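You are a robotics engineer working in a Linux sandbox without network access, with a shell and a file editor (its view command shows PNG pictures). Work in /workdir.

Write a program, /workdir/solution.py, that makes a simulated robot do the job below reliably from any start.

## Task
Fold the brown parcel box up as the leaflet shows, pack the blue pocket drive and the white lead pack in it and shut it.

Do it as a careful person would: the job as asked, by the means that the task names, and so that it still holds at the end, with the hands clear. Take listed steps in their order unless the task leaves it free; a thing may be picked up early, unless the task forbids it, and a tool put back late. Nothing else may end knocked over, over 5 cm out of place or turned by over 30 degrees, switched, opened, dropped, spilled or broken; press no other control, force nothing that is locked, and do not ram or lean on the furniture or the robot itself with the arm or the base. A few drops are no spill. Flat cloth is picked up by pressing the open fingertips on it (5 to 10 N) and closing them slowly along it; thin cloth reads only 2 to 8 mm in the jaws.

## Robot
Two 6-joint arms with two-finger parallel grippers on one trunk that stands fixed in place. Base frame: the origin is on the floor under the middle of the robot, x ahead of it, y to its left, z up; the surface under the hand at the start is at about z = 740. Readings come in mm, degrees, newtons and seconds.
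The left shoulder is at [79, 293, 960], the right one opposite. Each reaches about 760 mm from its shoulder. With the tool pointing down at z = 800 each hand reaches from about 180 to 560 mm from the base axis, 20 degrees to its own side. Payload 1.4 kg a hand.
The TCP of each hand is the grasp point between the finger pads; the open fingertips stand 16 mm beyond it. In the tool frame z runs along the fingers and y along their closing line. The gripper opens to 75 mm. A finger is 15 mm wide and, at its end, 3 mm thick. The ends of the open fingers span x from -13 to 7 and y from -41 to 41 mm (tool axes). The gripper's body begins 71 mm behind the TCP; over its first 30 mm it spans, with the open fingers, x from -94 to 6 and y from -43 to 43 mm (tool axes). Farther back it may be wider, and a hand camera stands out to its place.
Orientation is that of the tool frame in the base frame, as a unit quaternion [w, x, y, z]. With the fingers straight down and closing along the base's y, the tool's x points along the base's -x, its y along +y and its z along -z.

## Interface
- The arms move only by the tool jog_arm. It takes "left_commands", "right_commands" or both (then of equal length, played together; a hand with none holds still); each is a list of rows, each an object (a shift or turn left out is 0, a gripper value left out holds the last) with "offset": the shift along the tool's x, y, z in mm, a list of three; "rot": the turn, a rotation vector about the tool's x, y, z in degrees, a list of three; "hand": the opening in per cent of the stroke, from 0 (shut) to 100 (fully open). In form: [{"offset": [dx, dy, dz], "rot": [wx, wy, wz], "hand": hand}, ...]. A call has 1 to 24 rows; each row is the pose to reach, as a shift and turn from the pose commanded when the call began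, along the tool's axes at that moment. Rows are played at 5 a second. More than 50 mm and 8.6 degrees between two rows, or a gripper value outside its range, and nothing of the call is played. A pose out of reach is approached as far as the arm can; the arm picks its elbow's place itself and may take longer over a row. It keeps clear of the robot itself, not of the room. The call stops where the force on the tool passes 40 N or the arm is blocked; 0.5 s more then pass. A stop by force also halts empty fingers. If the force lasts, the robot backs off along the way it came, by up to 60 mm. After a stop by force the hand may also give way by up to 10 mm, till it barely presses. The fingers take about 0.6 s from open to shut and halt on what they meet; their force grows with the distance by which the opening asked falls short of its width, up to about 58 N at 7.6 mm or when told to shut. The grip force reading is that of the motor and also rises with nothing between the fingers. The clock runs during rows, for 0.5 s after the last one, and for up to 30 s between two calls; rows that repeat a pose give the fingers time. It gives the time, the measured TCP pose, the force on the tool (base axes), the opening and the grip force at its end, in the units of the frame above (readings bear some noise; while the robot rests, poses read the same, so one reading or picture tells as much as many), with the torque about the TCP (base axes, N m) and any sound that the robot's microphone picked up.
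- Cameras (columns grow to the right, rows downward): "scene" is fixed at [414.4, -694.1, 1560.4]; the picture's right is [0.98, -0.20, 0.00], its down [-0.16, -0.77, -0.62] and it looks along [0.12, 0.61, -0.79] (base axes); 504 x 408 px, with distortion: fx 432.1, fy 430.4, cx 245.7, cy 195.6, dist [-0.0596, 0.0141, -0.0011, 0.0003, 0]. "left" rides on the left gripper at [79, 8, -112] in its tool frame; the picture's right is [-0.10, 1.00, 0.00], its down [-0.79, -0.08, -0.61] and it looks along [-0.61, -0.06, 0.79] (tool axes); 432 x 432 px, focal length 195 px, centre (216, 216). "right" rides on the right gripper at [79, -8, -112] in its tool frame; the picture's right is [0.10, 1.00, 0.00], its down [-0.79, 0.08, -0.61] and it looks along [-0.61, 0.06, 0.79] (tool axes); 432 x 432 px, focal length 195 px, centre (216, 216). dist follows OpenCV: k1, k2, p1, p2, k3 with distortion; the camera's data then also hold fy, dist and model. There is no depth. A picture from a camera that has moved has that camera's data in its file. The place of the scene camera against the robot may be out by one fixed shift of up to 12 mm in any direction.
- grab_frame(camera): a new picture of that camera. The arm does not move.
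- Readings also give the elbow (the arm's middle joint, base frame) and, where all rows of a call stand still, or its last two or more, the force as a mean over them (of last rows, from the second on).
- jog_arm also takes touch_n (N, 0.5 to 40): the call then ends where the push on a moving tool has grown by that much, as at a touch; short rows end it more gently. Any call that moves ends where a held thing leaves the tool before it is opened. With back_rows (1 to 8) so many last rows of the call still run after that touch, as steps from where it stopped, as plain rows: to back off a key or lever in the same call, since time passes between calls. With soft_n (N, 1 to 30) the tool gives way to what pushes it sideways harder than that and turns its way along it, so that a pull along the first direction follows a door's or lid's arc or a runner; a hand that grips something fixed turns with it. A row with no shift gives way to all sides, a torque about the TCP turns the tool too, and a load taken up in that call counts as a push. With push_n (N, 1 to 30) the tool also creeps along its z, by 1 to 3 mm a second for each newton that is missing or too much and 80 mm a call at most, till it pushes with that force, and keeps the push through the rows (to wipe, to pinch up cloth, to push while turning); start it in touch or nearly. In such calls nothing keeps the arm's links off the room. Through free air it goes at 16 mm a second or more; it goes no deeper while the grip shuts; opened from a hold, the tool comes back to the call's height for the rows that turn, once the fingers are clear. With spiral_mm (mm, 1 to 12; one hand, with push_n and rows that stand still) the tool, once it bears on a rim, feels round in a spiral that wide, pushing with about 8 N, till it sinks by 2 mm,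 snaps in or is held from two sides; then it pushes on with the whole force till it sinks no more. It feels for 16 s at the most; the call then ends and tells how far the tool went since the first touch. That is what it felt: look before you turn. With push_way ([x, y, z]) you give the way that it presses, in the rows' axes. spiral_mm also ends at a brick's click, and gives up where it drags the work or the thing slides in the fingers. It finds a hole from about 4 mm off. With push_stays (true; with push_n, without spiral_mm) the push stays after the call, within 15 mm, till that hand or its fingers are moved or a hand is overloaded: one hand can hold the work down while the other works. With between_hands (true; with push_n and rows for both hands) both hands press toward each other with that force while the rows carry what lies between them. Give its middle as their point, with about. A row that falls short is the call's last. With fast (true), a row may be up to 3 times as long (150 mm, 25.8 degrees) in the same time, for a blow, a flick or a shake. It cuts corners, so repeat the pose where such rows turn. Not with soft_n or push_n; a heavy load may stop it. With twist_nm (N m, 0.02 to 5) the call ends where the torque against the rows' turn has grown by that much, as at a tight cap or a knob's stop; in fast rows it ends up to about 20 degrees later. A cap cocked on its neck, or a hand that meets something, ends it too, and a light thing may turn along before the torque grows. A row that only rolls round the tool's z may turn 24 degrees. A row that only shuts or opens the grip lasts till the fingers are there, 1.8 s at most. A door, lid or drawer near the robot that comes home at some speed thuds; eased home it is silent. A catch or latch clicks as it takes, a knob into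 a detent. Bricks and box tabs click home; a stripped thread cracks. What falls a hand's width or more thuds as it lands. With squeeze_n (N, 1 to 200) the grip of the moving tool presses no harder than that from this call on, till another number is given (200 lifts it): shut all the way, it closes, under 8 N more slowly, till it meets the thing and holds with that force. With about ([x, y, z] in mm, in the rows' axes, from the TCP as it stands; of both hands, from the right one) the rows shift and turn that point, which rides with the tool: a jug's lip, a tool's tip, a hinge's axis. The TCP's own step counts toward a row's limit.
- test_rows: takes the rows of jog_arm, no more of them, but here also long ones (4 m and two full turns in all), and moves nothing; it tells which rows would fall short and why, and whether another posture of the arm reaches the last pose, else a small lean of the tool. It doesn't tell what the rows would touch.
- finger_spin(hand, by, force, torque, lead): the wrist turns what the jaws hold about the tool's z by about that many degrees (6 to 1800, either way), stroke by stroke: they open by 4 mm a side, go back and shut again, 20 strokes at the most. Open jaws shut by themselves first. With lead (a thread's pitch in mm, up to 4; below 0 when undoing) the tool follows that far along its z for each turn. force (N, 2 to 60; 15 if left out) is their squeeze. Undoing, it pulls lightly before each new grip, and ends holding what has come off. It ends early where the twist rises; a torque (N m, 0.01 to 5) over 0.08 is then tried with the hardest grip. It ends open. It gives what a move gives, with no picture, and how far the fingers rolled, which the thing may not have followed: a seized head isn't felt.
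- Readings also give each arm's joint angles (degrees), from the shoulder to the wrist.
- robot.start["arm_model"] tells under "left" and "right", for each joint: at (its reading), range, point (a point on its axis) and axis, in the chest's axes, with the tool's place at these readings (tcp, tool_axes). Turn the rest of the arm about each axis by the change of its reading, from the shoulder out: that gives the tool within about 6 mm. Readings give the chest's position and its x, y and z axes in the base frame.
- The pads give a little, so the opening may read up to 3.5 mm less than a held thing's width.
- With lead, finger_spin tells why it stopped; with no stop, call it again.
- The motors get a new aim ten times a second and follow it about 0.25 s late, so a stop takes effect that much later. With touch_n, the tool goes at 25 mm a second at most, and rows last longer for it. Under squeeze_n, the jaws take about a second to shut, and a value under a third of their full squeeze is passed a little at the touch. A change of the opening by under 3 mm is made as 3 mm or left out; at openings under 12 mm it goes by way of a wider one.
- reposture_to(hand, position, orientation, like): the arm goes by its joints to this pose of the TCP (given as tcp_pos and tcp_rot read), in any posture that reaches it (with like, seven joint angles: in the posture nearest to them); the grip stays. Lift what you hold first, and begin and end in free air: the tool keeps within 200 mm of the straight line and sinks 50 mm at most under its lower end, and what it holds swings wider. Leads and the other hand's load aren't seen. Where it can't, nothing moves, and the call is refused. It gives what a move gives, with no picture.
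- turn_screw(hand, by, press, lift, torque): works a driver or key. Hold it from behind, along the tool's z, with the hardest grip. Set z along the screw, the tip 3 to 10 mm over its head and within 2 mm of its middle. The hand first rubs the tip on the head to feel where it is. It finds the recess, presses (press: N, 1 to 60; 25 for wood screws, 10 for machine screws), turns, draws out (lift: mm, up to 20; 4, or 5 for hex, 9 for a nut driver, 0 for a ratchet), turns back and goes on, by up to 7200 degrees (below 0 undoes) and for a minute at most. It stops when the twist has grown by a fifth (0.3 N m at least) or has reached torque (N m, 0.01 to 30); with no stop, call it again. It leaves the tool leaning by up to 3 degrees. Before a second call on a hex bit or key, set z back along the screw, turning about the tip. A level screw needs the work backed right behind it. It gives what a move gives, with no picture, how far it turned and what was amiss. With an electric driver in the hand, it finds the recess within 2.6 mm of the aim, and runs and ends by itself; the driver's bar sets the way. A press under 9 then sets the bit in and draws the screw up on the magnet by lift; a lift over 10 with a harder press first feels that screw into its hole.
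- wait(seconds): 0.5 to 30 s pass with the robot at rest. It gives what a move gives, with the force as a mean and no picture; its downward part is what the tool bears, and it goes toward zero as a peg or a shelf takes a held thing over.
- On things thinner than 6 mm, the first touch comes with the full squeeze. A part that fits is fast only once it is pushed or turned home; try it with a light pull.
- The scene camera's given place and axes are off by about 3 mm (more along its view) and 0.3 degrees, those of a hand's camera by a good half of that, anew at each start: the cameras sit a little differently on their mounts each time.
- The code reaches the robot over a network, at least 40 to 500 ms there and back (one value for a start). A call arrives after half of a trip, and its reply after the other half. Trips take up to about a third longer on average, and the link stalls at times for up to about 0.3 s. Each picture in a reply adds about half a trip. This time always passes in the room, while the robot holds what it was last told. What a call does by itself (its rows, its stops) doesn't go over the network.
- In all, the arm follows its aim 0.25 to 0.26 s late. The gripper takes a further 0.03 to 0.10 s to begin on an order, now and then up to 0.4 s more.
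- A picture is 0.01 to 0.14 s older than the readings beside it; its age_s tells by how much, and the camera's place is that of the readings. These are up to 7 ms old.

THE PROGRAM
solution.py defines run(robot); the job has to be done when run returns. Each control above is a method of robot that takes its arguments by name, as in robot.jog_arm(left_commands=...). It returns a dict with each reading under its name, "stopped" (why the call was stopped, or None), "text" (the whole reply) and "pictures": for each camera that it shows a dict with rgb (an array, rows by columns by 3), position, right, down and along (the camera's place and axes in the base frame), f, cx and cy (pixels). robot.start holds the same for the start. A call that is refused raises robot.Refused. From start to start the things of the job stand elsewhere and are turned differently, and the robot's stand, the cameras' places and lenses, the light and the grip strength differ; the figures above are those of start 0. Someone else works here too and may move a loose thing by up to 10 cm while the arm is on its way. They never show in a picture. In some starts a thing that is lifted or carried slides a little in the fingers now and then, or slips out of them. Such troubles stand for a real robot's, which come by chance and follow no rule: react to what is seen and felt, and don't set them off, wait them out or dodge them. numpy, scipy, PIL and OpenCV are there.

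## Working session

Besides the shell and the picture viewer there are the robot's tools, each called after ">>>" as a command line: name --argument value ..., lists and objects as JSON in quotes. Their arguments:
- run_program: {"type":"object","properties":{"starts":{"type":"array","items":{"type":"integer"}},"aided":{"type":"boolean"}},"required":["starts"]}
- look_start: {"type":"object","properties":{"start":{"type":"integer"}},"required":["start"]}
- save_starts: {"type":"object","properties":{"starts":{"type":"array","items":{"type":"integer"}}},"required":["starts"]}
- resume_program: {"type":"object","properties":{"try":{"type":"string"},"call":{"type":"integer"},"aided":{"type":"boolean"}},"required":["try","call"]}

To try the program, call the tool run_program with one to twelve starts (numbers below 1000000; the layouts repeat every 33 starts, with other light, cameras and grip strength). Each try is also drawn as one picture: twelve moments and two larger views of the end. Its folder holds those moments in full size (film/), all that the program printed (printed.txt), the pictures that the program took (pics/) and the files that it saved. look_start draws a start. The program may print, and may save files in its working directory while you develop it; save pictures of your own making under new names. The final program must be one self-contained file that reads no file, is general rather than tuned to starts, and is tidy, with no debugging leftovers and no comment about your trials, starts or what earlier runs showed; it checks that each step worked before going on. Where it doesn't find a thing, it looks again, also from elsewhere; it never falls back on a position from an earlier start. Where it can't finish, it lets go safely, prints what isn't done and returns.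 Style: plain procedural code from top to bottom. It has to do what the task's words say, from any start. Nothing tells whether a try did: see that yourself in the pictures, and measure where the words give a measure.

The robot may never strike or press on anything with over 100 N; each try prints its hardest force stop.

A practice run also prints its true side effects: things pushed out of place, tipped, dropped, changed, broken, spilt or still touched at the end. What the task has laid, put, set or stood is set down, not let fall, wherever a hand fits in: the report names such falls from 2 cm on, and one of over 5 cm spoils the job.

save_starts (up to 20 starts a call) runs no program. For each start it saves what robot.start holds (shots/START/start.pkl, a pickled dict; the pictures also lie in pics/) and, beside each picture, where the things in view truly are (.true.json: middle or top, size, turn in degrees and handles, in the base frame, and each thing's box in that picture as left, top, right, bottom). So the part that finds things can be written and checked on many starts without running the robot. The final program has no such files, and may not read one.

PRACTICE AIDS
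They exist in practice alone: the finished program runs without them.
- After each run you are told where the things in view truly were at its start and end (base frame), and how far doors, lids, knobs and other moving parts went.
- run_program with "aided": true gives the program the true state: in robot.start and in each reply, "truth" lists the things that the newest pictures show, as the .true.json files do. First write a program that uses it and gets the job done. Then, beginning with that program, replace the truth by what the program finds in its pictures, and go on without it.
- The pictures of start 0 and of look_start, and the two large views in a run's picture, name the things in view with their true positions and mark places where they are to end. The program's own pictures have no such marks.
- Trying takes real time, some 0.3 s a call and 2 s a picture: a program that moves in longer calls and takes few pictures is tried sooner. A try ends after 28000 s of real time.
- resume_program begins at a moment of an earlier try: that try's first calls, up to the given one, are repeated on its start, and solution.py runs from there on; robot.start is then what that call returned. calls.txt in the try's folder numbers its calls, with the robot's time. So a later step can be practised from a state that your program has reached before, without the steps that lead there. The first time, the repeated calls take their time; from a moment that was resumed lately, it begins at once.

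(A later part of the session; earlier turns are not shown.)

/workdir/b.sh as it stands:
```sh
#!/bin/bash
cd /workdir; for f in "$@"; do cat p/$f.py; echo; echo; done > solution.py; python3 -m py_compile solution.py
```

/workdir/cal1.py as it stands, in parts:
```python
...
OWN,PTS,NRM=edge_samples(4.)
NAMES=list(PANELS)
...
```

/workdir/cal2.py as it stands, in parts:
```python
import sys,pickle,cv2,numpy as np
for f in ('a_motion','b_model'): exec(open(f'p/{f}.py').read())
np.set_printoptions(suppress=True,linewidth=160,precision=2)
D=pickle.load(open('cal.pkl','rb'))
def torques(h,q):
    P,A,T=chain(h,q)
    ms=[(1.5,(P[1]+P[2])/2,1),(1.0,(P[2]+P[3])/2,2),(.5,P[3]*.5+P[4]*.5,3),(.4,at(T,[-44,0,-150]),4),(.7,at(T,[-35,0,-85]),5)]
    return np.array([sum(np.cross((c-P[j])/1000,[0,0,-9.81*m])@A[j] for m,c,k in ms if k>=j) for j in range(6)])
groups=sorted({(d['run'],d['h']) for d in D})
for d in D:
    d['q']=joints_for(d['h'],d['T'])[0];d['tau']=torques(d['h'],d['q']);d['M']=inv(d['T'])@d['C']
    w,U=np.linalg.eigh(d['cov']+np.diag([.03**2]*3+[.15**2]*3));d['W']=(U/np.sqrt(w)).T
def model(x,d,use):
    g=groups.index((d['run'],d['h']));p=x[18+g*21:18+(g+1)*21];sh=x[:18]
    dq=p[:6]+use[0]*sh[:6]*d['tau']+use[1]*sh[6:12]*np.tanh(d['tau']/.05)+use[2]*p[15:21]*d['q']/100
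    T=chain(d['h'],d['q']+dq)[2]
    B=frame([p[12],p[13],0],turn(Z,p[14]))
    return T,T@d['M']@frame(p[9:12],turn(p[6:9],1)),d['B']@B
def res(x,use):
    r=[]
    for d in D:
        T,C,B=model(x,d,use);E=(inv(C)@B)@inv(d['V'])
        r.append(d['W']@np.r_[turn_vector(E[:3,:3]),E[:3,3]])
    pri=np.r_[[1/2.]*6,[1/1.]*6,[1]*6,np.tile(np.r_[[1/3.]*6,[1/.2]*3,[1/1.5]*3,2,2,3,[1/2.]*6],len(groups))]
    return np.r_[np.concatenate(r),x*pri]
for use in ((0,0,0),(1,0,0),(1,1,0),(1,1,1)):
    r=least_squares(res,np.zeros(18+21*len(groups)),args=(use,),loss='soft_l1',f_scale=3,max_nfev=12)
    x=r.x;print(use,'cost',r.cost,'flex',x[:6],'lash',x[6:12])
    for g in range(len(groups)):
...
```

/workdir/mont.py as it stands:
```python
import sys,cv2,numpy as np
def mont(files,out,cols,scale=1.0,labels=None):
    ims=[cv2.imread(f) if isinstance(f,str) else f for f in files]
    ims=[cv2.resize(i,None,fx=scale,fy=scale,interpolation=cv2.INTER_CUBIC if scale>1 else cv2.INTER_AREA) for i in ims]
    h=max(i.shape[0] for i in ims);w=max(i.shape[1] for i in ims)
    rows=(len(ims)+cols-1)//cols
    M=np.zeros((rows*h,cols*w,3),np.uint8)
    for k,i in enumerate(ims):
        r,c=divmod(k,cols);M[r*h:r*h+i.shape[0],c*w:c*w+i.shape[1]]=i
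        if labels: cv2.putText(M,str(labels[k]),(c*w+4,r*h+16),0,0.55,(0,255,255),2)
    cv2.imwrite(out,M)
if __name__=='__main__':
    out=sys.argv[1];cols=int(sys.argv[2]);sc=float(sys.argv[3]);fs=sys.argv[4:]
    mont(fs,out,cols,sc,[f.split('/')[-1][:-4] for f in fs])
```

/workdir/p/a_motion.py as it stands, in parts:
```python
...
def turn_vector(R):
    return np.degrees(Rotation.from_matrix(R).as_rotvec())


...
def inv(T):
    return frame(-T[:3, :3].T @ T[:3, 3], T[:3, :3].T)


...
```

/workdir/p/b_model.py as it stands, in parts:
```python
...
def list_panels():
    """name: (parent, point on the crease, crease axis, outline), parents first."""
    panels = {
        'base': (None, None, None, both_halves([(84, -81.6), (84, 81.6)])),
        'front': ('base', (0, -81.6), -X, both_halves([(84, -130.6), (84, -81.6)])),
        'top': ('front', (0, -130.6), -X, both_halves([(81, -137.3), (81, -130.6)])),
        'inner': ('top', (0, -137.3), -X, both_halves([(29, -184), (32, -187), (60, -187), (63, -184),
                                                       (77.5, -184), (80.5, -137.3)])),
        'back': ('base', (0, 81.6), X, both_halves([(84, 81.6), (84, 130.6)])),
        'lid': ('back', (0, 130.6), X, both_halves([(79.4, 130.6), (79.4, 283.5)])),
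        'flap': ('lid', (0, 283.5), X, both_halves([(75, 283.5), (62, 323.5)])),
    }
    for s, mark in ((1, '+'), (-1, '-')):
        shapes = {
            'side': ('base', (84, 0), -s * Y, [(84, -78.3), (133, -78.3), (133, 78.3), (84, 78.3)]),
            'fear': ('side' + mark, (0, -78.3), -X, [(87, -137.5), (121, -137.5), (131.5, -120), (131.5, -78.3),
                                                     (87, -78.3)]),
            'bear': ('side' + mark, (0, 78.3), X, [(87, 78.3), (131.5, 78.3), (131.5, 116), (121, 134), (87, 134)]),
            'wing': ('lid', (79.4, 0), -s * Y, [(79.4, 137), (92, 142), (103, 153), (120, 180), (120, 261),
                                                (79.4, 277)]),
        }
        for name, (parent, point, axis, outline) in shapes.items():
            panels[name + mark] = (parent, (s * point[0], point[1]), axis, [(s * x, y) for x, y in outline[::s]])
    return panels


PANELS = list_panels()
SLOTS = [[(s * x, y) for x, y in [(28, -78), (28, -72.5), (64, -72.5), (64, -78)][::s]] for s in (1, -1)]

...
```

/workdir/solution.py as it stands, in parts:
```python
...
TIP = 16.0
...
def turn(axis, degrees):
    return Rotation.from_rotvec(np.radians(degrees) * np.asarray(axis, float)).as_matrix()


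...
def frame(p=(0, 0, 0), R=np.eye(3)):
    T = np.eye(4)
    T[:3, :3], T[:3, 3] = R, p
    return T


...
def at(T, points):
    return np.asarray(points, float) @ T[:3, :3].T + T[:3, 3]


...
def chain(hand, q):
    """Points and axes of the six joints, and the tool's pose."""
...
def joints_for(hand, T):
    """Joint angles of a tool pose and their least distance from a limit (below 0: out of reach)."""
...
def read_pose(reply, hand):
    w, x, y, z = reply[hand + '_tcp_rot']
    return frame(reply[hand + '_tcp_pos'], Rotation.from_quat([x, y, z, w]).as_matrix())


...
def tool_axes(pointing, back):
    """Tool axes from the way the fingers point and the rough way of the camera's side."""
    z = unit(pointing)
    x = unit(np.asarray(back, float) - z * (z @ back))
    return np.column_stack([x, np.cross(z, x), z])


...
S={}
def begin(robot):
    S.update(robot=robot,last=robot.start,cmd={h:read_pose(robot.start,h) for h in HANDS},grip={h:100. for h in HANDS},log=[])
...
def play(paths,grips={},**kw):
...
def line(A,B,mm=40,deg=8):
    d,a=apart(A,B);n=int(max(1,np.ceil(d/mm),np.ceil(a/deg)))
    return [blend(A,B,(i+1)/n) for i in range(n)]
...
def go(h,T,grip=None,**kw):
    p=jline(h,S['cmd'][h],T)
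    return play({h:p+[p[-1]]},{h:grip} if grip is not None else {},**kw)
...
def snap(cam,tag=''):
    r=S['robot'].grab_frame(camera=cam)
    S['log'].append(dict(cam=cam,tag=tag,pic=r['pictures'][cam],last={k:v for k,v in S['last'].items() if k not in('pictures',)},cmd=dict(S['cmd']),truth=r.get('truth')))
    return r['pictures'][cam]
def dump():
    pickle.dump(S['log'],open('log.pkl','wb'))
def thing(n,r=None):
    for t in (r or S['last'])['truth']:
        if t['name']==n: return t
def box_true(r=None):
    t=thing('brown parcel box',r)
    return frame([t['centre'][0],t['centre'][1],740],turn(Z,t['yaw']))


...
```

```bash
cd /workdir; cat > cal3.py <<'E'
import pickle,numpy as np,cv2
from cal1 import *
D=pickle.load(open('cal.pkl','rb'))
K=4
xs=np.arange(0,140,1/K);ys=np.arange(-195,332,1/K)
Xg,Yg=np.meshgrid(xs,ys,indexing='ij')
im=np.full(Xg.shape+(3,),255,np.uint8)
E={}
for d in D:
    pic=d['pic'];V=d['V'];eye=inv(V)[:3,3]
    rays=np.column_stack([(d['tg']-216)/195,np.ones(len(d['tg']))])@V[:3,:3]
    z=d['P'][:,2]+1.5;W=eye+rays*((z-eye[2])/rays[:,2])[:,None]
    e=((W-d['P'])[:,:2]*NRM[d['idx']][:,:2]).sum(1);dist=np.linalg.norm(W-eye,axis=1)
    for i,ee,dd,zz in zip(d['idx'],e,dist,z):
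        if dd<330 and abs(ee)<4:
            E.setdefault((NAMES[OWN[i]].strip('+-'),round(abs(NRM[i][0]),2)*np.sign(NRM[i][0]*PTS[i][0]),round(NRM[i][1],2),int(PTS[i][1]//30) ),[]).append((ee,zz))
for k in sorted(E):
    a=np.array(E[k])
    if len(a)>25: print(k[0],*[float(v) for v in k[1:]],len(a),'top %.2f'%np.median(np.r_[a[a[:,1]>1,0],0]),'bot %.2f'%np.median(np.r_[a[a[:,1]<1,0],0]),end=' | ')
E
python3 cal3.py
```

```text
back 0.0 1.0 4.0 54 top 0.22 bot 0.85 | back 1.0 0.0 2.0 40 top -0.14 bot -0.22 | back 1.0 0.0 3.0 148 top -0.15 bot -0.23 | back 1.0 0.0 4.0 66 top -0.21 bot -0.25 | base -1.0 0.0 -3.0 56 top -0.36 bot -0.90 | base 0.0 -1.0 -3.0 694 top 0.01 bot -0.15 | base 0.0 1.0 -3.0 670 top 0.28 bot 0.22 | base 1.0 0.0 -3.0 67 top -0.18 bot -0.59 | bear -1.0 0.0 2.0 42 top -0.46 bot -0.53 | bear -1.0 0.0 3.0 144 top -0.39 bot -0.49 | bear -1.0 0.0 4.0 114 top -0.36 bot -0.58 | bear 0.0 1.0 4.0 555 top 0.55 bot 0.40 | bear 0.86 0.5 3.0 66 top -0.74 bot -0.66 | bear 0.86 0.5 4.0 269 top -0.18 bot -0.03 | bear 1.0 0.0 2.0 214 top -0.40 bot -0.25 | bear 1.0 0.0 3.0 398 top -0.40 bot -0.29 | fear -1.0 0.0 -5.0 80 top -0.24 bot -0.64 | fear 0.0 -1.0 -5.0 508 top 0.37 bot 0.21 | fear 0.86 -0.51 -5.0 304 top -0.43 bot -0.60 | fear 1.0 0.0 -4.0 475 top -0.32 bot -0.36 | fear 1.0 0.0 -3.0 216 top -0.40 bot -0.30 | flap 0.0 1.0 10.0 39 top 0.00 bot 0.00 | flap 0.95 0.31 9.0 33 top -0.33 bot -0.03 | front 0.0 -1.0 -5.0 32 top 0.54 bot 0.59 | inner -0.71 -0.71 -7.0 57 top 0.52 bot 0.72 | inner 0.0 -1.0 -7.0 977 top -0.03 bot 0.00 | inner 0.71 -0.71 -7.0 53 top 0.70 bot 0.60 | inner 1.0 -0.06 -7.0 49 top 0.56 bot 0.57 | inner 1.0 -0.06 -6.0 423 top 0.65 bot 0.60 | inner 1.0 -0.06 -5.0 215 top 0.46 bot 0.58 | lid 1.0 0.0 4.0 100 top 0.50 bot 1.00 | side 0.0 -1.0 -3.0 30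 top 0.57 bot 0.50 | side 0.0 1.0 2.0 40 top 0.35 bot 0.74 | side 1.0 0.0 -3.0 366 top -0.08 bot -0.00 | side 1.0 0.0 -2.0 548 top 0.01 bot -0.00 | side 1.0 0.0 -1.0 561 top 0.01 bot 0.01 | side 1.0 0.0 0.0 685 top 0.02 bot -0.01 | side 1.0 0.0 1.0 575 top -0.01 bot 0.02 | side 1.0 0.0 2.0 395 top -0.09 bot 0.01 | top 1.0 0.0 -5.0 54 top -0.19 bot 0.04 | wing 0.37 -0.93 4.0 180 top 0.41 bot 0.05 | wing 0.37 0.93 8.0 107 top 0.01 bot -0.03 | wing 0.37 0.93 9.0 85 top -0.11 bot -0.01 | wing 0.71 -0.71 4.0 220 top 0.62 bot 0.46 | wing 0.71 -0.71 5.0 67 top 0.39 bot 0.41 | wing 0.85 -0.53 5.0 471 top 0.39 bot 0.31 | wing 1.0 0.0 6.0 317 top 0.10 bot 0.12 | wing 1.0 0.0 7.0 274 top 0.06 bot 0.05 | wing 1.0 0.0 8.0 108 top -0.01 bot -0.02 | 
```

```bash
cd /workdir; python3 - <<'E'
s=open('p/b_model.py').read()
s=s.replace("""[(87, -137.5), (121, -137.5), (131.5, -120), (131.5, -78.3),
                                                     (87, -78.3)]""","""[(87.4, -137.8), (120.5, -137.8), (131.1, -119.8),
                                                     (131.1, -78.3), (87.4, -78.3)]""")
s=s.replace("[(87, 78.3), (131.5, 78.3), (131.5, 116), (121, 134), (87, 134)]","""[(87.4, 78.3), (131.1, 78.3), (131.1, 115.3), (120.8, 134.5),
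                                                   (87.4, 134.5)]""")
s=s.replace("(92, 142), (103, 153), (120, 180), (120, 261)","(92, 141.6), (103.3, 152.7), (120, 179.5), (120, 261)")
s=s.replace("(29, -184), (32, -187), (60, -187), (63, -184)","(28.3, -184), (31.3, -187), (60.8, -187), (63.8, -184)").replace("(77.5, -184), (80.5, -137.3)","(78.1, -184), (81, -137.3)")
s=s.replace("[(28, -78), (28, -72.5), (64, -72.5), (64, -78)]","[(28.4, -78.2), (28.4, -72.5), (63.6, -72.5), (63.6, -78.2)]")
open('p/b_model.py','w').write(s)
s=open('cal2.py').read()
i=s.index('for use in')
s=s[:i]+'''
import sys
n=18+21*len(groups)
def jac(x,use):
    r0=res(x,use);J=np.zeros((len(r0),n))
    for k in range(18):
        e=x.copy();e[k]+=1e-3;J[:,k]=(res(e,use)-r0)/1e-3
    own=np.r_[np.repeat([groups.index((d['run'],d['h'])) for d in D],6),[-1]*18,np.repeat(np.arange(len(groups)),21)]
    for k in range(21):
        e=x.copy();e[18+k::21]+=1e-3;c=(res(e,use)-r0)/1e-3
        for g in range(len(groups)): J[own==g,18+21*g+k]=c[own==g]
    return r0,J
for use in ((0,0,0),(1,0,0),(1,1,0),(1,1,1)):
    x=np.zeros(n)
    for it in range(3):
        r0,J=jac(x,use);dx=np.zeros(n)
        for k in range(10):
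            r=r0+J@dx;w=(1+(r/4)**2)**-.25;w[6*len(D):]=1
            dx=np.linalg.lstsq(J*w[:,None],-r0*w,rcond=None)[0]
        x=x+dx
    print(use,'cost',(np.sqrt(1+(r/4)**2)-1).sum()*16,'flex',x[:6],'lash',x[6:12])
    for g in range(len(groups)):
        p=x[18+g*21:18+(g+1)*21];e=[]
        for d in D:
            if (d['run'],d['h'])==groups[g]:
                T,C,B=model(x,d,use);Tm=B@inv(d['V'])@inv(C)@T;e.append(np.r_[Tm[:3,3]-T[:3,3],turn_vector(Tm[:3,:3]@T[:3,:3].T)])
        print('  ',groups[g][1],p[:6],p[6:12],p[15:21] if use[2] else '','err',np.std(e,0))
'''
open('cal2.py','w').write(s)
E
python3 cal1.py runs/004_start14 runs/004_start7 >/dev/null; time python3 cal2.py
```

```text
(0, 0, 0) cost 3337.5424543050585 flex [0. 0. 0. 0. 0. 0.] lash [0. 0. 0. 0. 0. 0.]
   left [ 1.59  0.74 -0.12 -1.14  4.67  2.37] [-0.18 -0.    0.04 -0.98  2.1  -3.89]  err [0.87 0.64 1.66 0.19 0.23 0.29]
   right [-0.56  0.36  0.46  2.51  1.9   4.63] [-0.15 -0.15 -0.07 -0.56 -0.33 -3.74]  err [0.94 0.89 0.82 0.28 0.21 0.13]
   left [ 0.77  1.16 -0.95  4.02 -0.41  1.05] [-0.1  -0.14 -0.07 -0.51  1.58  0.62]  err [1.1  1.32 1.17 0.22 0.2  0.17]
   right [-0.73  0.09  0.42 -0.77 -1.93 -0.02] [-0.51  0.06  0.03 -0.2  -0.81 -2.24]  err [0.56 0.91 0.83 0.23 0.21 0.17]
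(1, 0, 0) cost 2907.4964965689164 flex [0.   0.04 0.08 0.44 0.37 3.02] lash [ 0.  0. -0.  0.  0. -0.]
   left [ 1.61 -0.15 -0.31 -1.19  4.65  2.42] [-0.2  -0.04  0.01 -1.03  0.66 -2.2 ]  err [0.79 0.68 1.62 0.17 0.24 0.29]
   right [-0.55 -0.45  0.16  2.74  1.91  4.56] [-0.12 -0.15 -0.1  -0.33 -1.58 -2.05]  err [0.7  0.75 0.73 0.26 0.23 0.14]
   left [ 0.74  0.2  -1.05  3.98 -0.45  1.06] [-0.11 -0.13 -0.07 -0.44  0.29  2.34]  err [0.97 1.27 1.16 0.19 0.2  0.16]
   right [-0.74 -0.77  0.23 -0.7  -1.91 -0.07] [-0.51  0.1   0.05 -0.12 -2.1  -0.75]  err [0.45 0.83 0.73 0.21 0.17 0.17]
(1, 1, 0) cost 2807.834352748822 flex [ 0.    0.04  0.06  0.3  -0.11 -0.44] lash [-0.   -0.1  -0.06  0.13  0.11  0.19]
   left [ 1.61 -0.12 -0.12 -1.25  4.67  2.44] [-0.2  -0.03  0.02 -1.03  0.56 -2.07]  err [0.81 0.7  1.62 0.17 0.25 0.28]
   right [-0.55 -0.3   0.1   2.82  1.9   4.53] [-0.11 -0.14 -0.09 -0.25 -1.74 -1.99]  err [0.69 0.79 0.73 0.25 0.2  0.14]
   left [ 0.75  0.28 -0.89  3.89 -0.44  1.08] [-0.11 -0.12 -0.06 -0.46  0.3   2.34]  err [0.96 1.25 1.16 0.19 0.2  0.16]
   right [-0.75 -0.73  0.36 -0.69 -1.91 -0.12] [-0.48  0.1   0.05 -0.13 -2.29 -0.53]  err [0.45 0.78 0.76 0.2  0.17 0.17]
(1, 1, 1) cost 2594.609505436595 flex [ 0.   -0.03  0.12  0.35 -0.64  0.  ] lash [-0.    0.13 -0.21  0.12  0.11 -0.05]
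   left [ 1.83  0.06  1.61 -1.88  4.63  2.48] [-0.2  -0.08 -0.   -1.08  0.87 -2.26] [ 0.48 -0.24 -0.97  0.07 -0.69 -0.13] err [0.8  0.71 1.63 0.22 0.25 0.29]
   right [-0.29  0.62 -1.36  2.94  1.89  4.53] [-0.13 -0.17 -0.1  -0.32 -1.17 -2.76] [-1.08  0.72  0.44  0.19 -0.32 -0.02] err [0.56 0.69 0.76 0.26 0.16 0.2 ]
   left [ 0.26  1.01 -2.53  4.24 -0.51  0.96] [-0.12 -0.12 -0.08 -0.2   0.96  2.02] [-1.13  1.13  0.62  0.11 -0.47  0.02] err [0.91 1.03 1.04 0.21 0.21 0.18]
   right [-0.67 -0.5   0.44 -0.82 -1.91 -0.14] [-0.49  0.1   0.05 -0.12 -2.11 -0.74] [-0.26  0.77 -0.15  0.03 -0.63 -0.21] err [0.46 0.77 0.74 0.2  0.16 0.18]
real	0m6.992s
user	0m8.744s
sys	0m0.084s
```

```bash
cd /workdir
cat > p/x_cal14.py <<'E'
OFF={'left':np.array([1.61,-0.15,-0.31,-1.19,4.65,2.42]),'right':np.array([-0.55,-0.45,0.16,2.74,1.91,4.56])}
FLEX=np.array([0,.04,.08,.44,.3,0])
def torques(h,q):
    P,A,T=chain(h,q)
    ms=[(1.5,(P[1]+P[2])/2,1),(1.0,(P[2]+P[3])/2,2),(.5,P[3]*.5+P[4]*.5,3),(.4,at(T,[-44,0,-150]),4),(.7,at(T,[-35,0,-85]),5)]
    return np.array([sum(np.cross((c-P[j])/1000,[0,0,-9.81*m])@A[j] for m,c,k in ms if k>=j) for j in range(6)])
def to_true(h,T):
    q=joints_for(h,T)[0];return chain(h,q+OFF[h]+FLEX*torques(h,q))[2]
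def to_cmd(h,T):
    q,m=joints_for(h,T);q=q-OFF[h]-FLEX*torques(h,q);C=chain(h,q)[2]
    if m<0 or joints_for(h,C)[1]<0: print('  UNREACH',h,q.round(),m)
    return C
def tipT(p,R,off=(0,0,TIP)): return frame(np.asarray(p,float)-R@np.array(off,float),R)
def tgo(h,T,grip=None): return go(h,to_cmd(h,T),grip)
def tpath(h,Ts,mm=10,deg=4):
    out=[];A=S['cmd'][h]
    for T in Ts:
        C=to_cmd(h,T);out+=line(A,C,mm,deg);A=C
    return out+[out[-1]]
def trun(h,Ts,mm=10,deg=4,grip=None,**kw): return play({h:tpath(h,Ts,mm,deg)},{h:grip} if grip is not None else {},**kw)
SHORT={'right side':'side+','left side':'side-','right front ear':'fear+','left front ear':'fear-','right back ear':'bear+','left back ear':'bear-','front wall':'front','wall top':'top','inner wall':'inner','back wall':'back','lid':'lid','lid flap':'flap','right lid wing':'wing+','left lid wing':'wing-'}
def angles_true(r=None):
    return {SHORT[t['name'][17:]]:t['now'] for t in (r or S['last'])['truth'] if 'now' in t}
def rep(tag,h,B,off=(0,0,TIP)):
    r=S['last'];T=to_true(h,read_pose(r,h));C=to_true(h,S['cmd'][h]);b=thing('brown parcel box')
    print(tag,h[0],'tip',at(inv(B)@T,off).round(1),'cmd',at(inv(B)@C,off).round(1),'F',(B[:3,:3].T@r[h+'_contact_force']).round(1),'gap',r[h+'_finger_gap'],b and (b['centre'],b['yaw'],b['tilt']),{k:v for k,v in angles_true().items() if abs(v)>1})
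np.set_printoptions(suppress=True,linewidth=200)
E
cat > p/e2.py <<'E'
def run(robot):
    begin(robot);B=box_true();R0=B[:3,:3]
    # finger views
    tgo('left',frame([400,40,860],tool_axes([0.3,-0.9,-.5],[-1,0,0])),100)
    for k,(a,g) in enumerate(((0,0),(90,0),(0,100),(-60,100))):
        tgo('right',frame([350,-30,900],turn(Z,a)@tool_axes(-Z,-X)),g);snap('left')
    tgo('left',frame([350,200,900],tool_axes(-Z,-X)),100)
    Rr=turn(Z,35)@tool_axes([0.2,0,-1],-X)
    P=lambda x,y,z:at(B,[x,y,z])
    tgo('right',tipT(P(30,50,30),Rr),0)
    for z in (8,5,3,1,-1,-3,-5):
        trun('right',[tipT(P(30,50,z),Rr)]);rep('press','right',B)
    snap('right');snap('scene')
    th=np.radians(20)
    Rl=R0@tool_axes([-np.sin(th),0.3,-np.cos(th)],[0,-1,0])
    Rl=R0@turn(Y,20)@turn(X,15)@tool_axes(-Z,-Y)
    s=np.sign((R0.T@Rl)[0,1]);off=(0,s*37.5,TIP)
    print(joints_for('left',tipT(P(140,-40,30),Rl,off)),s)
    tgo('left',tipT(P(143,-40,30),Rl,off),100);snap('left')
    for z in (6,3,1,-1,-3):
        trun('left',[tipT(P(143,-40,z),Rl,off)]);rep('down','left',B,off)
    snap('left')
    for x in (136,132,129,126):
        trun('left',[tipT(P(x,-40,-1),Rl,off)]);rep('in','left',B,off)
    snap('left')
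    for a in (5,10,20,30,45,60):
        trun('left',[tipT(P(84+42*np.cos(np.radians(a)),-40,42*np.sin(np.radians(a))),Rl,off)],mm=3);rep('arc','left',B,off)
        if a in(10,30,60): snap('left')
    snap('scene')
    trun('left',[tipT(P(160,-40,40),Rl,off)]);rep('back','left',B,off);snap('left');snap('scene')
    robot.wait(seconds=5);snap('scene');print(angles_true(S['log'][-1]))
    dump()
E
./b.sh a_motion b_model x_dev x_cal14 e2
```

```text
(no output)
```

>>> run_program --starts '[14]' --aided true

```text
start 14: the program ran to its end; ended at 70 s after 48 calls; force stops 0; side effects: carton is still touched; picture: runs/005_start14/film.png
truly, at the start (base frame, mm): brown parcel box middle [457.0, -95.0, 741.0], turned -170.0 degrees; blue pocket drive middle [451.0, 251.0, 748.0], turned 68.0 degrees; brown parcel box inside top [458.0, -97.0, 743.0], turned -170.0 degrees; white lead pack middle [299.0, 215.0, 750.0], turned -19.0 degrees; brown parcel box right side middle [350.0, -114.0, 741.0], turned to 0.0 degrees (shut 90.0, open 0.0); brown parcel box right front ear middle [332.0, -8.0, 741.0], turned to -0.0 degrees (shut 90.0, open 0.0); brown parcel box front wall middle [439.0, 9.0, 741.0], turned to -0.0 degrees (shut 90.0, open 0.0); brown parcel box right back ear middle [368.0, -218.0, 741.0], turned to 0.0 degrees (shut 90.0, open 0.0); brown parcel box wall top middle [435.0, 37.0, 741.0], turned to -0.0 degrees (shut 90.0, open 0.0); brown parcel box inner wall middle [430.0, 64.0, 741.0], turned to 0.0 degrees (shut 90.0, open 0.0); brown parcel box back wall middle [475.0, -200.0, 741.0], turned to -0.0 degrees (shut 90.0, open 0.0); brown parcel box left side middle [565.0, -77.0, 741.0], turned to 0.0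 degrees (shut 90.0, open 0.0); brown parcel box left front ear middle [546.0, 29.0, 741.0], turned to -0.0 degrees (shut 90.0, open 0.0); brown parcel box right lid wing middle [396.0, -320.0, 741.0], turned to 0.0 degrees (shut 90.0, open 0.0); brown parcel box left back ear middle [582.0, -181.0, 741.0], turned to 0.0 degrees (shut 90.0, open 0.0); brown parcel box lid middle [493.0, -300.0, 741.0], turned to 0.0 degrees (shut 90.0, open 0.0)
truly, at the end (base frame, mm): brown parcel box middle [458.0, -95.0, 741.0], turned -170.0 degrees; blue pocket drive middle [451.0, 251.0, 748.0], turned 68.0 degrees; brown parcel box inside top [458.0, -97.0, 743.0], turned -170.0 degrees; brown parcel box back wall middle [476.0, -200.0, 741.0], turned to 0.1 degrees (shut 90.0, open 0.0); brown parcel box right side middle [351.0, -114.0, 741.0], turned to 0.1 degrees (shut 90.0, open 0.0); brown parcel box right front ear middle [332.0, -8.0, 742.0], turned to -0.0 degrees (shut 90.0, open 0.0); brown parcel box right back ear middle [369.0, -218.0, 742.0], turned to 0.1 degrees (shut 90.0, open 0.0); brown parcel box left side middle [565.0, -77.0, 742.0], turned to 0.0 degrees (shut 90.0, open 0.0); brown parcel box left back ear middle [582.0, -181.0, 742.0], turned to 0.1 degrees (shut 90.0, open 0.0); brown parcel box front wall middle [440.0, 9.0, 742.0], turned to -0.0 degrees (shut 90.0, open 0.0); brown parcel box lid middle [493.0, -300.0, 742.0], turned to -0.1 degrees (shut 90.0, open 0.0); brown parcel box wall top middle [435.0, 37.0, 742.0], turned to -0.0 degrees (shut 90.0, open 0.0); brown parcel box right lid wing middle [396.0, -320.0, 741.0], turned to 0.0 degrees (shut 90.0, open 0.0); brown parcel box inner wall middle [430.0, 64.0, 742.0], turned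 to -0.0 degrees (shut 90.0, open 0.0); brown parcel box left lid wing middle [590.0, -286.0, 742.0], turned to -0.0 degrees (shut 90.0, open 0.0); brown parcel box left front ear middle [546.0, 29.0, 742.0], turned to -0.0 degrees (shut 90.0, open 0.0)
truly, parts that move: brown parcel box right side turns from 90 (shut) to 0 (open) degrees: 0 at the start, 0 to 0.1 on the way, 0.1 at the end; brown parcel box right front ear turns from 90 (shut) to 0 (open) degrees: -0 at the start, -0 to -0 on the way, -0 at the end; brown parcel box front wall turns from 90 (shut) to 0 (open) degrees: -0 at the start, -0 to -0 on the way, -0 at the end; brown parcel box right back ear turns from 90 (shut) to 0 (open) degrees: 0 at the start, 0 to 0.1 on the way, 0.1 at the end; brown parcel box wall top turns from 90 (shut) to 0 (open) degrees: -0 at the start, -0 to -0 on the way, -0 at the end; brown parcel box inner wall turns from 90 (shut) to 0 (open) degrees: 0 at the start, 0 to 0 on the way, -0 at the end; brown parcel box back wall turns from 90 (shut) to 0 (open) degrees: -0 at the start, -0 to 0.1 on the way, 0.1 at the end; brown parcel box left side turns from 90 (shut) to 0 (open) degrees: 0 at the start, 0 to 0 on the way, 0 at the end
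0, -95.0, 741.0], -170.0, 0) {}
press r tip [31.2 50.5  2.8] cmd [30.3 50.1 -3.1] F [ 1.7 -0.2 11. ] gap 0.0 ([457.0, -95.0, 741.0], -170.0, 0) {}
press r tip [31.1 50.7  2.2] cmd [30.3 50.1 -5.1] F [ 4.1  0.4 15.2] gap 0.0 ([457.0, -95.0, 741.0], -170.0, 0) {}
(array([-59.62349452,  41.99296379,  92.37381088,  24.12717335, -12.68411761,  25.45451964]), np.float64(63.872826650738766)) -1.0
down l tip [144.1 -40.7   5.1] cmd [143.  -39.9   6. ] F [ 1.1 -1.9  1.6] gap 75.1 ([457.0, -95.0, 741.0], -170.0, 0) {}
down l tip [143.9 -40.8   4. ] cmd [143.  -39.9   3. ] F [ 0.5 -3.2  3.9] gap 74.9 ([458.0, -95.0, 741.0], -170.0, 0) {}
down l tip [143.6 -41.1   3.6] cmd [143.  -39.9   1. ] F [ 0.9 -2.   6.2] gap 74.9 ([458.0, -95.0, 741.0], -170.0, 0) {}
down l tip [144.  -41.1   3.2] cmd [143.  -39.9  -1. ] F [ 1.9 -2.2 10.2] gap 74.9 ([458.0, -95.0, 741.0], -170.0, 0) {}
down l tip [144.1 -41.1   2.7] cmd [143.  -39.9  -3. ] F [ 3.1 -5.2 13.7] gap 74.9 ([458.0, -95.0, 741.0], -170.0, 0) {}
in l tip [142.6 -41.6   3. ] cmd [136.  -39.9  -1. ] F [ 4.2 -1.4 12.6] gap 75.1 ([458.0, -95.0, 741.0], -170.0, 0) {}
in l tip [142.4 -41.6   2.8] cmd [132.  -39.9  -1. ] F [ 5.7 -5.4 14. ] gap 75.1 ([458.0, -95.0, 741.0], -170.0, 0) {}
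in l tip [141.9 -41.6   2.8] cmd [129.  -39.9  -1. ] F [ 5.9 -4.  13.6] gap 75.1 ([458.0, -95.0, 741.0], -170.0, 0) {}
in l tip [141.7 -41.9   2.7] cmd [126.  -39.9  -1. ] F [ 8.5 -4.4 14.3] gap 75.1 ([458.0, -95.0, 741.0], -170.0, 0) {}
arc l tip [141.4 -41.4   3.6] cmd [125.9 -39.9   3.7] F [ 6.3 -4.3  8.1] gap 75.1 ([458.0, -95.0, 741.0], -170.0, 0) {}
arc l tip [127.2 -40.3   6.7] cmd [125.4 -39.9   7.3] F [ 1.8 -2.1  0.7] gap 75.1 ([458.0, -95.0, 741.0], -170.0, 0) {}
arc l tip [125.7 -39.4  11.9] cmd [123.5 -39.9  14.4] F [-0.1 -0.4 -1.1] gap 75.1 ([458.0, -95.0, 741.0], -170.0, 0) {}
arc l tip [121.8 -40.4  18.3] cmd [120.4 -39.9  21. ] F [ 0.9 -1.  -1.8] gap 75.1 ([458.0, -95.0, 741.0], -170.0, 0) {}
arc l tip [113.9 -40.3  27.5] cmd [113.7 -39.9  29.7] F [ 0.6  0.9 -0.7] gap 75.1 ([458.0, -95.0, 741.0], -170.0, 0) {}
arc l tip [106.6 -40.2  33.4] cmd [105.  -39.9  36.4] F [-0.6 -0.4 -0.4] gap 75.1 ([458.0, -95.0, 741.0], -170.0, 0) {}
back l tip [160.5 -39.4  37.5] cmd [160.  -39.9  40. ] F [-0.9  3.  -0.2] gap 75.1 ([458.0, -95.0, 741.0], -170.0, 0) {}
{'back': 0.1, 'side+': 0.1, 'fear+': -0.0, 'bear+': 0.1, 'side-': 0.0, 'bear-': 0.1, 'front': -0.0, 'lid': -0.1, 'top': -0.0, 'wing+': 0.0, 'inner': -0.0, 'wing-': -0.0, 'fear-': -0.0}
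```

```bash
cd /workdir; R=$(ls -d runs/* | tail -1); cat $R/printed.txt; python3 mont.py v/a.png 4 1 $R/pics/*.png
```

```text
press r tip [30.9 49.9  9.4] cmd [30.3 50.1  7.9] F [ 0.4 -1.3  1.2] gap 0.0 ([457.0, -95.0, 741.0], -170.0, 0) {}
press r tip [30.8 50.2  6.6] cmd [30.3 50.1  4.9] F [-0.1 -0.1  1.7] gap 0.0 ([457.0, -95.0, 741.0], -170.0, 0) {}
press r tip [30.6 50.2  4.5] cmd [30.3 50.1  2.9] F [ 1.  -0.6  1.5] gap 0.0 ([457.0, -95.0, 741.0], -170.0, 0) {}
press r tip [30.7 50.   3.9] cmd [30.3 50.1  0.9] F [ 2.9 -0.   4.3] gap 0.0 ([457.0, -95.0, 741.0], -170.0, 0) {}
press r tip [30.8 50.2  3.5] cmd [30.3 50.1 -1.1] F [ 2.7 -0.7  6.6] gap 0.0 ([457.0, -95.0, 741.0], -170.0, 0) {}
press r tip [31.2 50.5  2.8] cmd [30.3 50.1 -3.1] F [ 1.7 -0.2 11. ] gap 0.0 ([457.0, -95.0, 741.0], -170.0, 0) {}
press r tip [31.1 50.7  2.2] cmd [30.3 50.1 -5.1] F [ 4.1  0.4 15.2] gap 0.0 ([457.0, -95.0, 741.0], -170.0, 0) {}
(array([-59.62349452,  41.99296379,  92.37381088,  24.12717335, -12.68411761,  25.45451964]), np.float64(63.872826650738766)) -1.0
down l tip [144.1 -40.7   5.1] cmd [143.  -39.9   6. ] F [ 1.1 -1.9  1.6] gap 75.1 ([457.0, -95.0, 741.0], -170.0, 0) {}
down l tip [143.9 -40.8   4. ] cmd [143.  -39.9   3. ] F [ 0.5 -3.2  3.9] gap 74.9 ([458.0, -95.0, 741.0], -170.0, 0) {}
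down l tip [143.6 -41.1   3.6] cmd [143.  -39.9   1. ] F [ 0.9 -2.   6.2] gap 74.9 ([458.0, -95.0, 741.0], -170.0, 0) {}
down l tip [144.  -41.1   3.2] cmd [143.  -39.9  -1. ] F [ 1.9 -2.2 10.2] gap 74.9 ([458.0, -95.0, 741.0], -170.0, 0) {}
down l tip [144.1 -41.1   2.7] cmd [143.  -39.9  -3. ] F [ 3.1 -5.2 13.7] gap 74.9 ([458.0, -95.0, 741.0], -170.0, 0) {}
in l tip [142.6 -41.6   3. ] cmd [136.  -39.9  -1. ] F [ 4.2 -1.4 12.6] gap 75.1 ([458.0, -95.0, 741.0], -170.0, 0) {}
in l tip [142.4 -41.6   2.8] cmd [132.  -39.9  -1. ] F [ 5.7 -5.4 14. ] gap 75.1 ([458.0, -95.0, 741.0], -170.0, 0) {}
in l tip [141.9 -41.6   2.8] cmd [129.  -39.9  -1. ] F [ 5.9 -4.  13.6] gap 75.1 ([458.0, -95.0, 741.0], -170.0, 0) {}
in l tip [141.7 -41.9   2.7] cmd [126.  -39.9  -1. ] F [ 8.5 -4.4 14.3] gap 75.1 ([458.0, -95.0, 741.0], -170.0, 0) {}
arc l tip [141.4 -41.4   3.6] cmd [125.9 -39.9   3.7] F [ 6.3 -4.3  8.1] gap 75.1 ([458.0, -95.0, 741.0], -170.0, 0) {}
arc l tip [127.2 -40.3   6.7] cmd [125.4 -39.9   7.3] F [ 1.8 -2.1  0.7] gap 75.1 ([458.0, -95.0, 741.0], -170.0, 0) {}
arc l tip [125.7 -39.4  11.9] cmd [123.5 -39.9  14.4] F [-0.1 -0.4 -1.1] gap 75.1 ([458.0, -95.0, 741.0], -170.0, 0) {}
arc l tip [121.8 -40.4  18.3] cmd [120.4 -39.9  21. ] F [ 0.9 -1.  -1.8] gap 75.1 ([458.0, -95.0, 741.0], -170.0, 0) {}
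arc l tip [113.9 -40.3  27.5] cmd [113.7 -39.9  29.7] F [ 0.6  0.9 -0.7] gap 75.1 ([458.0, -95.0, 741.0], -170.0, 0) {}
arc l tip [106.6 -40.2  33.4] cmd [105.  -39.9  36.4] F [-0.6 -0.4 -0.4] gap 75.1 ([458.0, -95.0, 741.0], -170.0, 0) {}
back l tip [160.5 -39.4  37.5] cmd [160.  -39.9  40. ] F [-0.9  3.  -0.2] gap 75.1 ([458.0, -95.0, 741.0], -170.0, 0) {}
{'back': 0.1, 'side+': 0.1, 'fear+': -0.0, 'bear+': 0.1, 'side-': 0.0, 'bear-': 0.1, 'front': -0.0, 'lid': -0.1, 'top': -0.0, 'wing+': 0.0, 'inner': -0.0, 'wing-': -0.0, 'fear-': -0.0}
```

View /workdir/v/a.png

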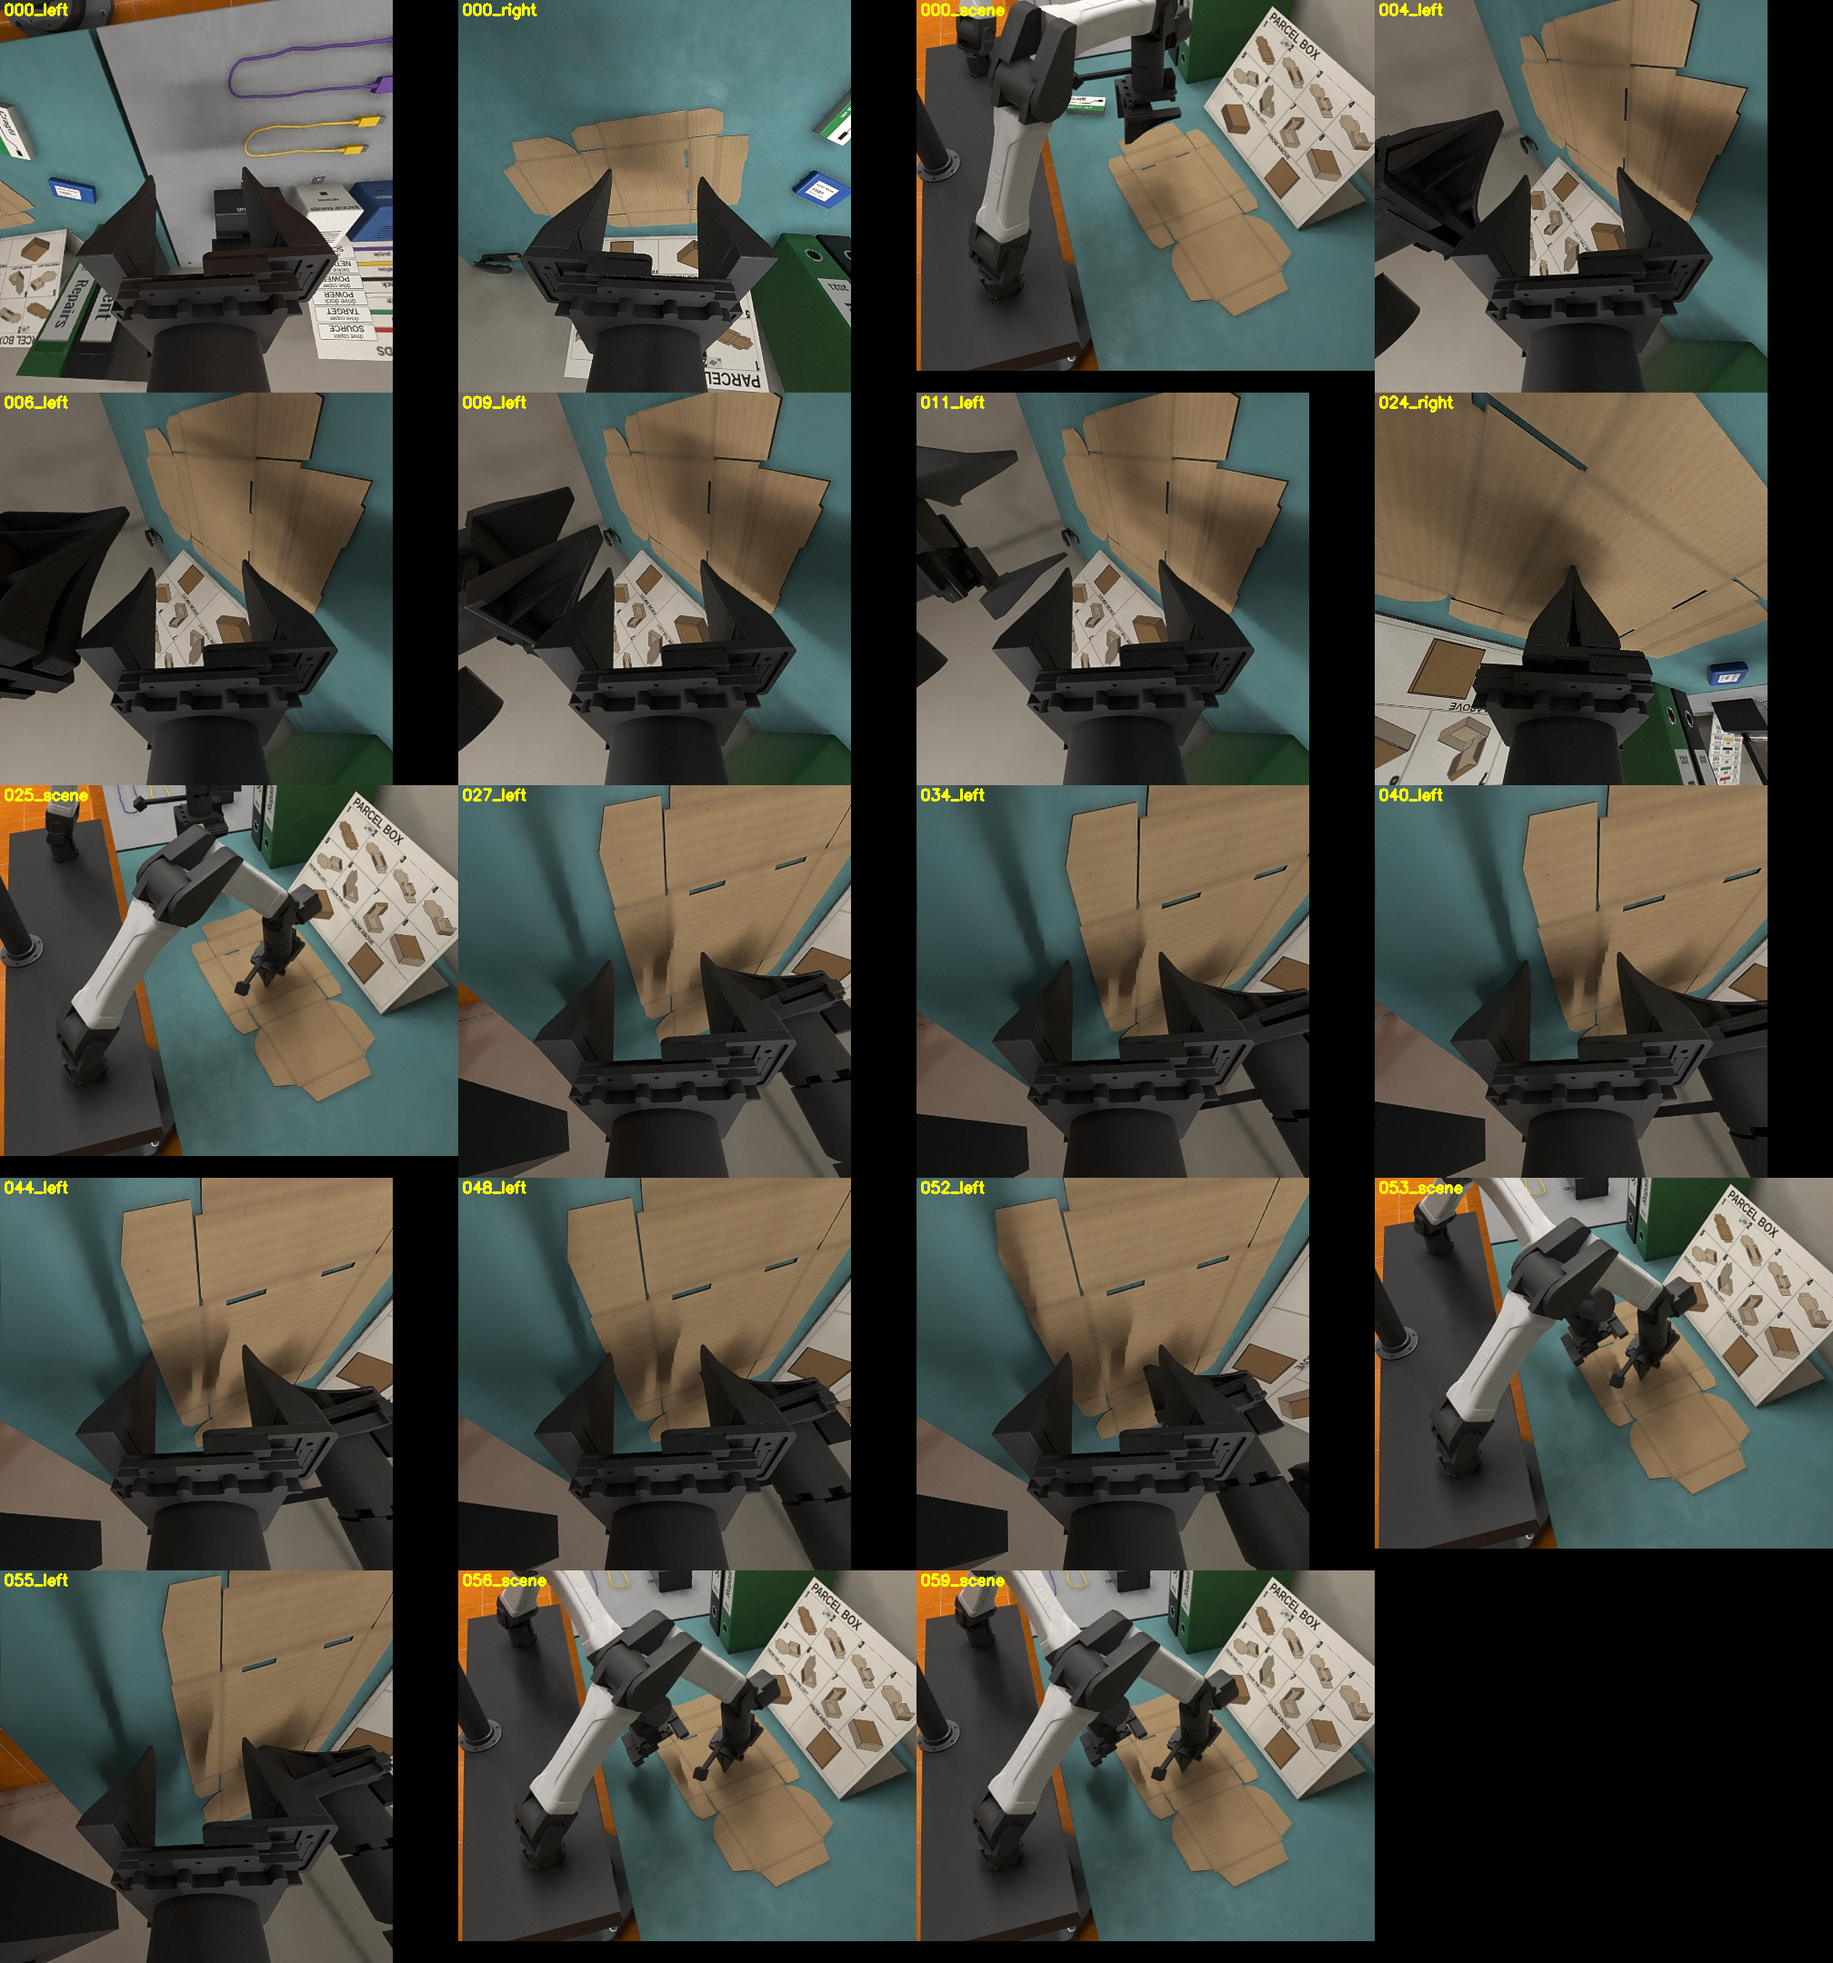

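```bash
cd /workdir; cat > p/e2.py <<'E'
def run(robot):
    begin(robot);B=box_true();R0=B[:3,:3]
    Rr=turn(Z,35)@tool_axes([0.2,0,-1],-X)
    P=lambda x,y,z:at(B,[x,y,z])
    tgo('right',tipT(P(-10,60,30),Rr),0)
    trun('right',[tipT(P(-10,60,-7),Rr)])
    Rl=R0@turn(Y,25)@turn(X,3)@tool_axes(-Z,-Y)
    s=np.sign((R0.T@Rl)[0,1]);off=(0,s*37.5,TIP)
    tgo('left',tipT(P(140,-40,120),Rl,off),100)
    tgo('left',tipT(P(140,-40,20),Rl,off),100)
    for z in (6,4,2,0):
        trun('left',[tipT(P(140,-40,z),Rl,off)]);rep('down','left',B,off)
    for x in (132,126,120,114):
        trun('left',[tipT(P(x,-40,0),Rl,off)],mm=3);rep('in','left',B,off)
    snap('left')
    for x,z in ((114,4),(114,8),(114,12),(114,20),(108,30),(100,36),(90,40)):
        trun('left',[tipT(P(x,-40,z),Rl,off)],mm=2);rep('arc','left',B,off)
        if z in(12,30,40): snap('left')
    trun('left',[tipT(P(150,-40,60),Rl,off)]);rep('back','left',B,off);snap('left');snap('scene')
    robot.wait(seconds=5);snap('scene');print(angles_true(S['log'][-1]))
    dump()
E
cat >> p/x_cal14.py <<'E'
import sys
class Quiet:
    def __init__(s): s.f=open('out.txt','w')
    def write(s,t): s.f.write(t);s.f.flush()
    def flush(s): pass
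_q=Quiet();_p=print
def print(*a,**k): _p(*a,file=_q,**k)
E
cat > last.sh <<'E'
#!/bin/bash
# last.sh cols scale glob : print out.txt of the last run and montage
cd /workdir; R=$(ls -dt runs/* | head -1); echo $R; cat $R/out.txt 2>/dev/null; tail -8 $R/printed.txt | cut -c1-300
if [ -n "$1" ]; then python3 mont.py v/a.png $1 $2 $(ls $R/pics/*.png | grep -v /000_ | tail -${3:-12}); fi
E
chmod +x last.sh
./b.sh a_motion b_model x_dev x_cal14 e2
```

```text
(no output)
```

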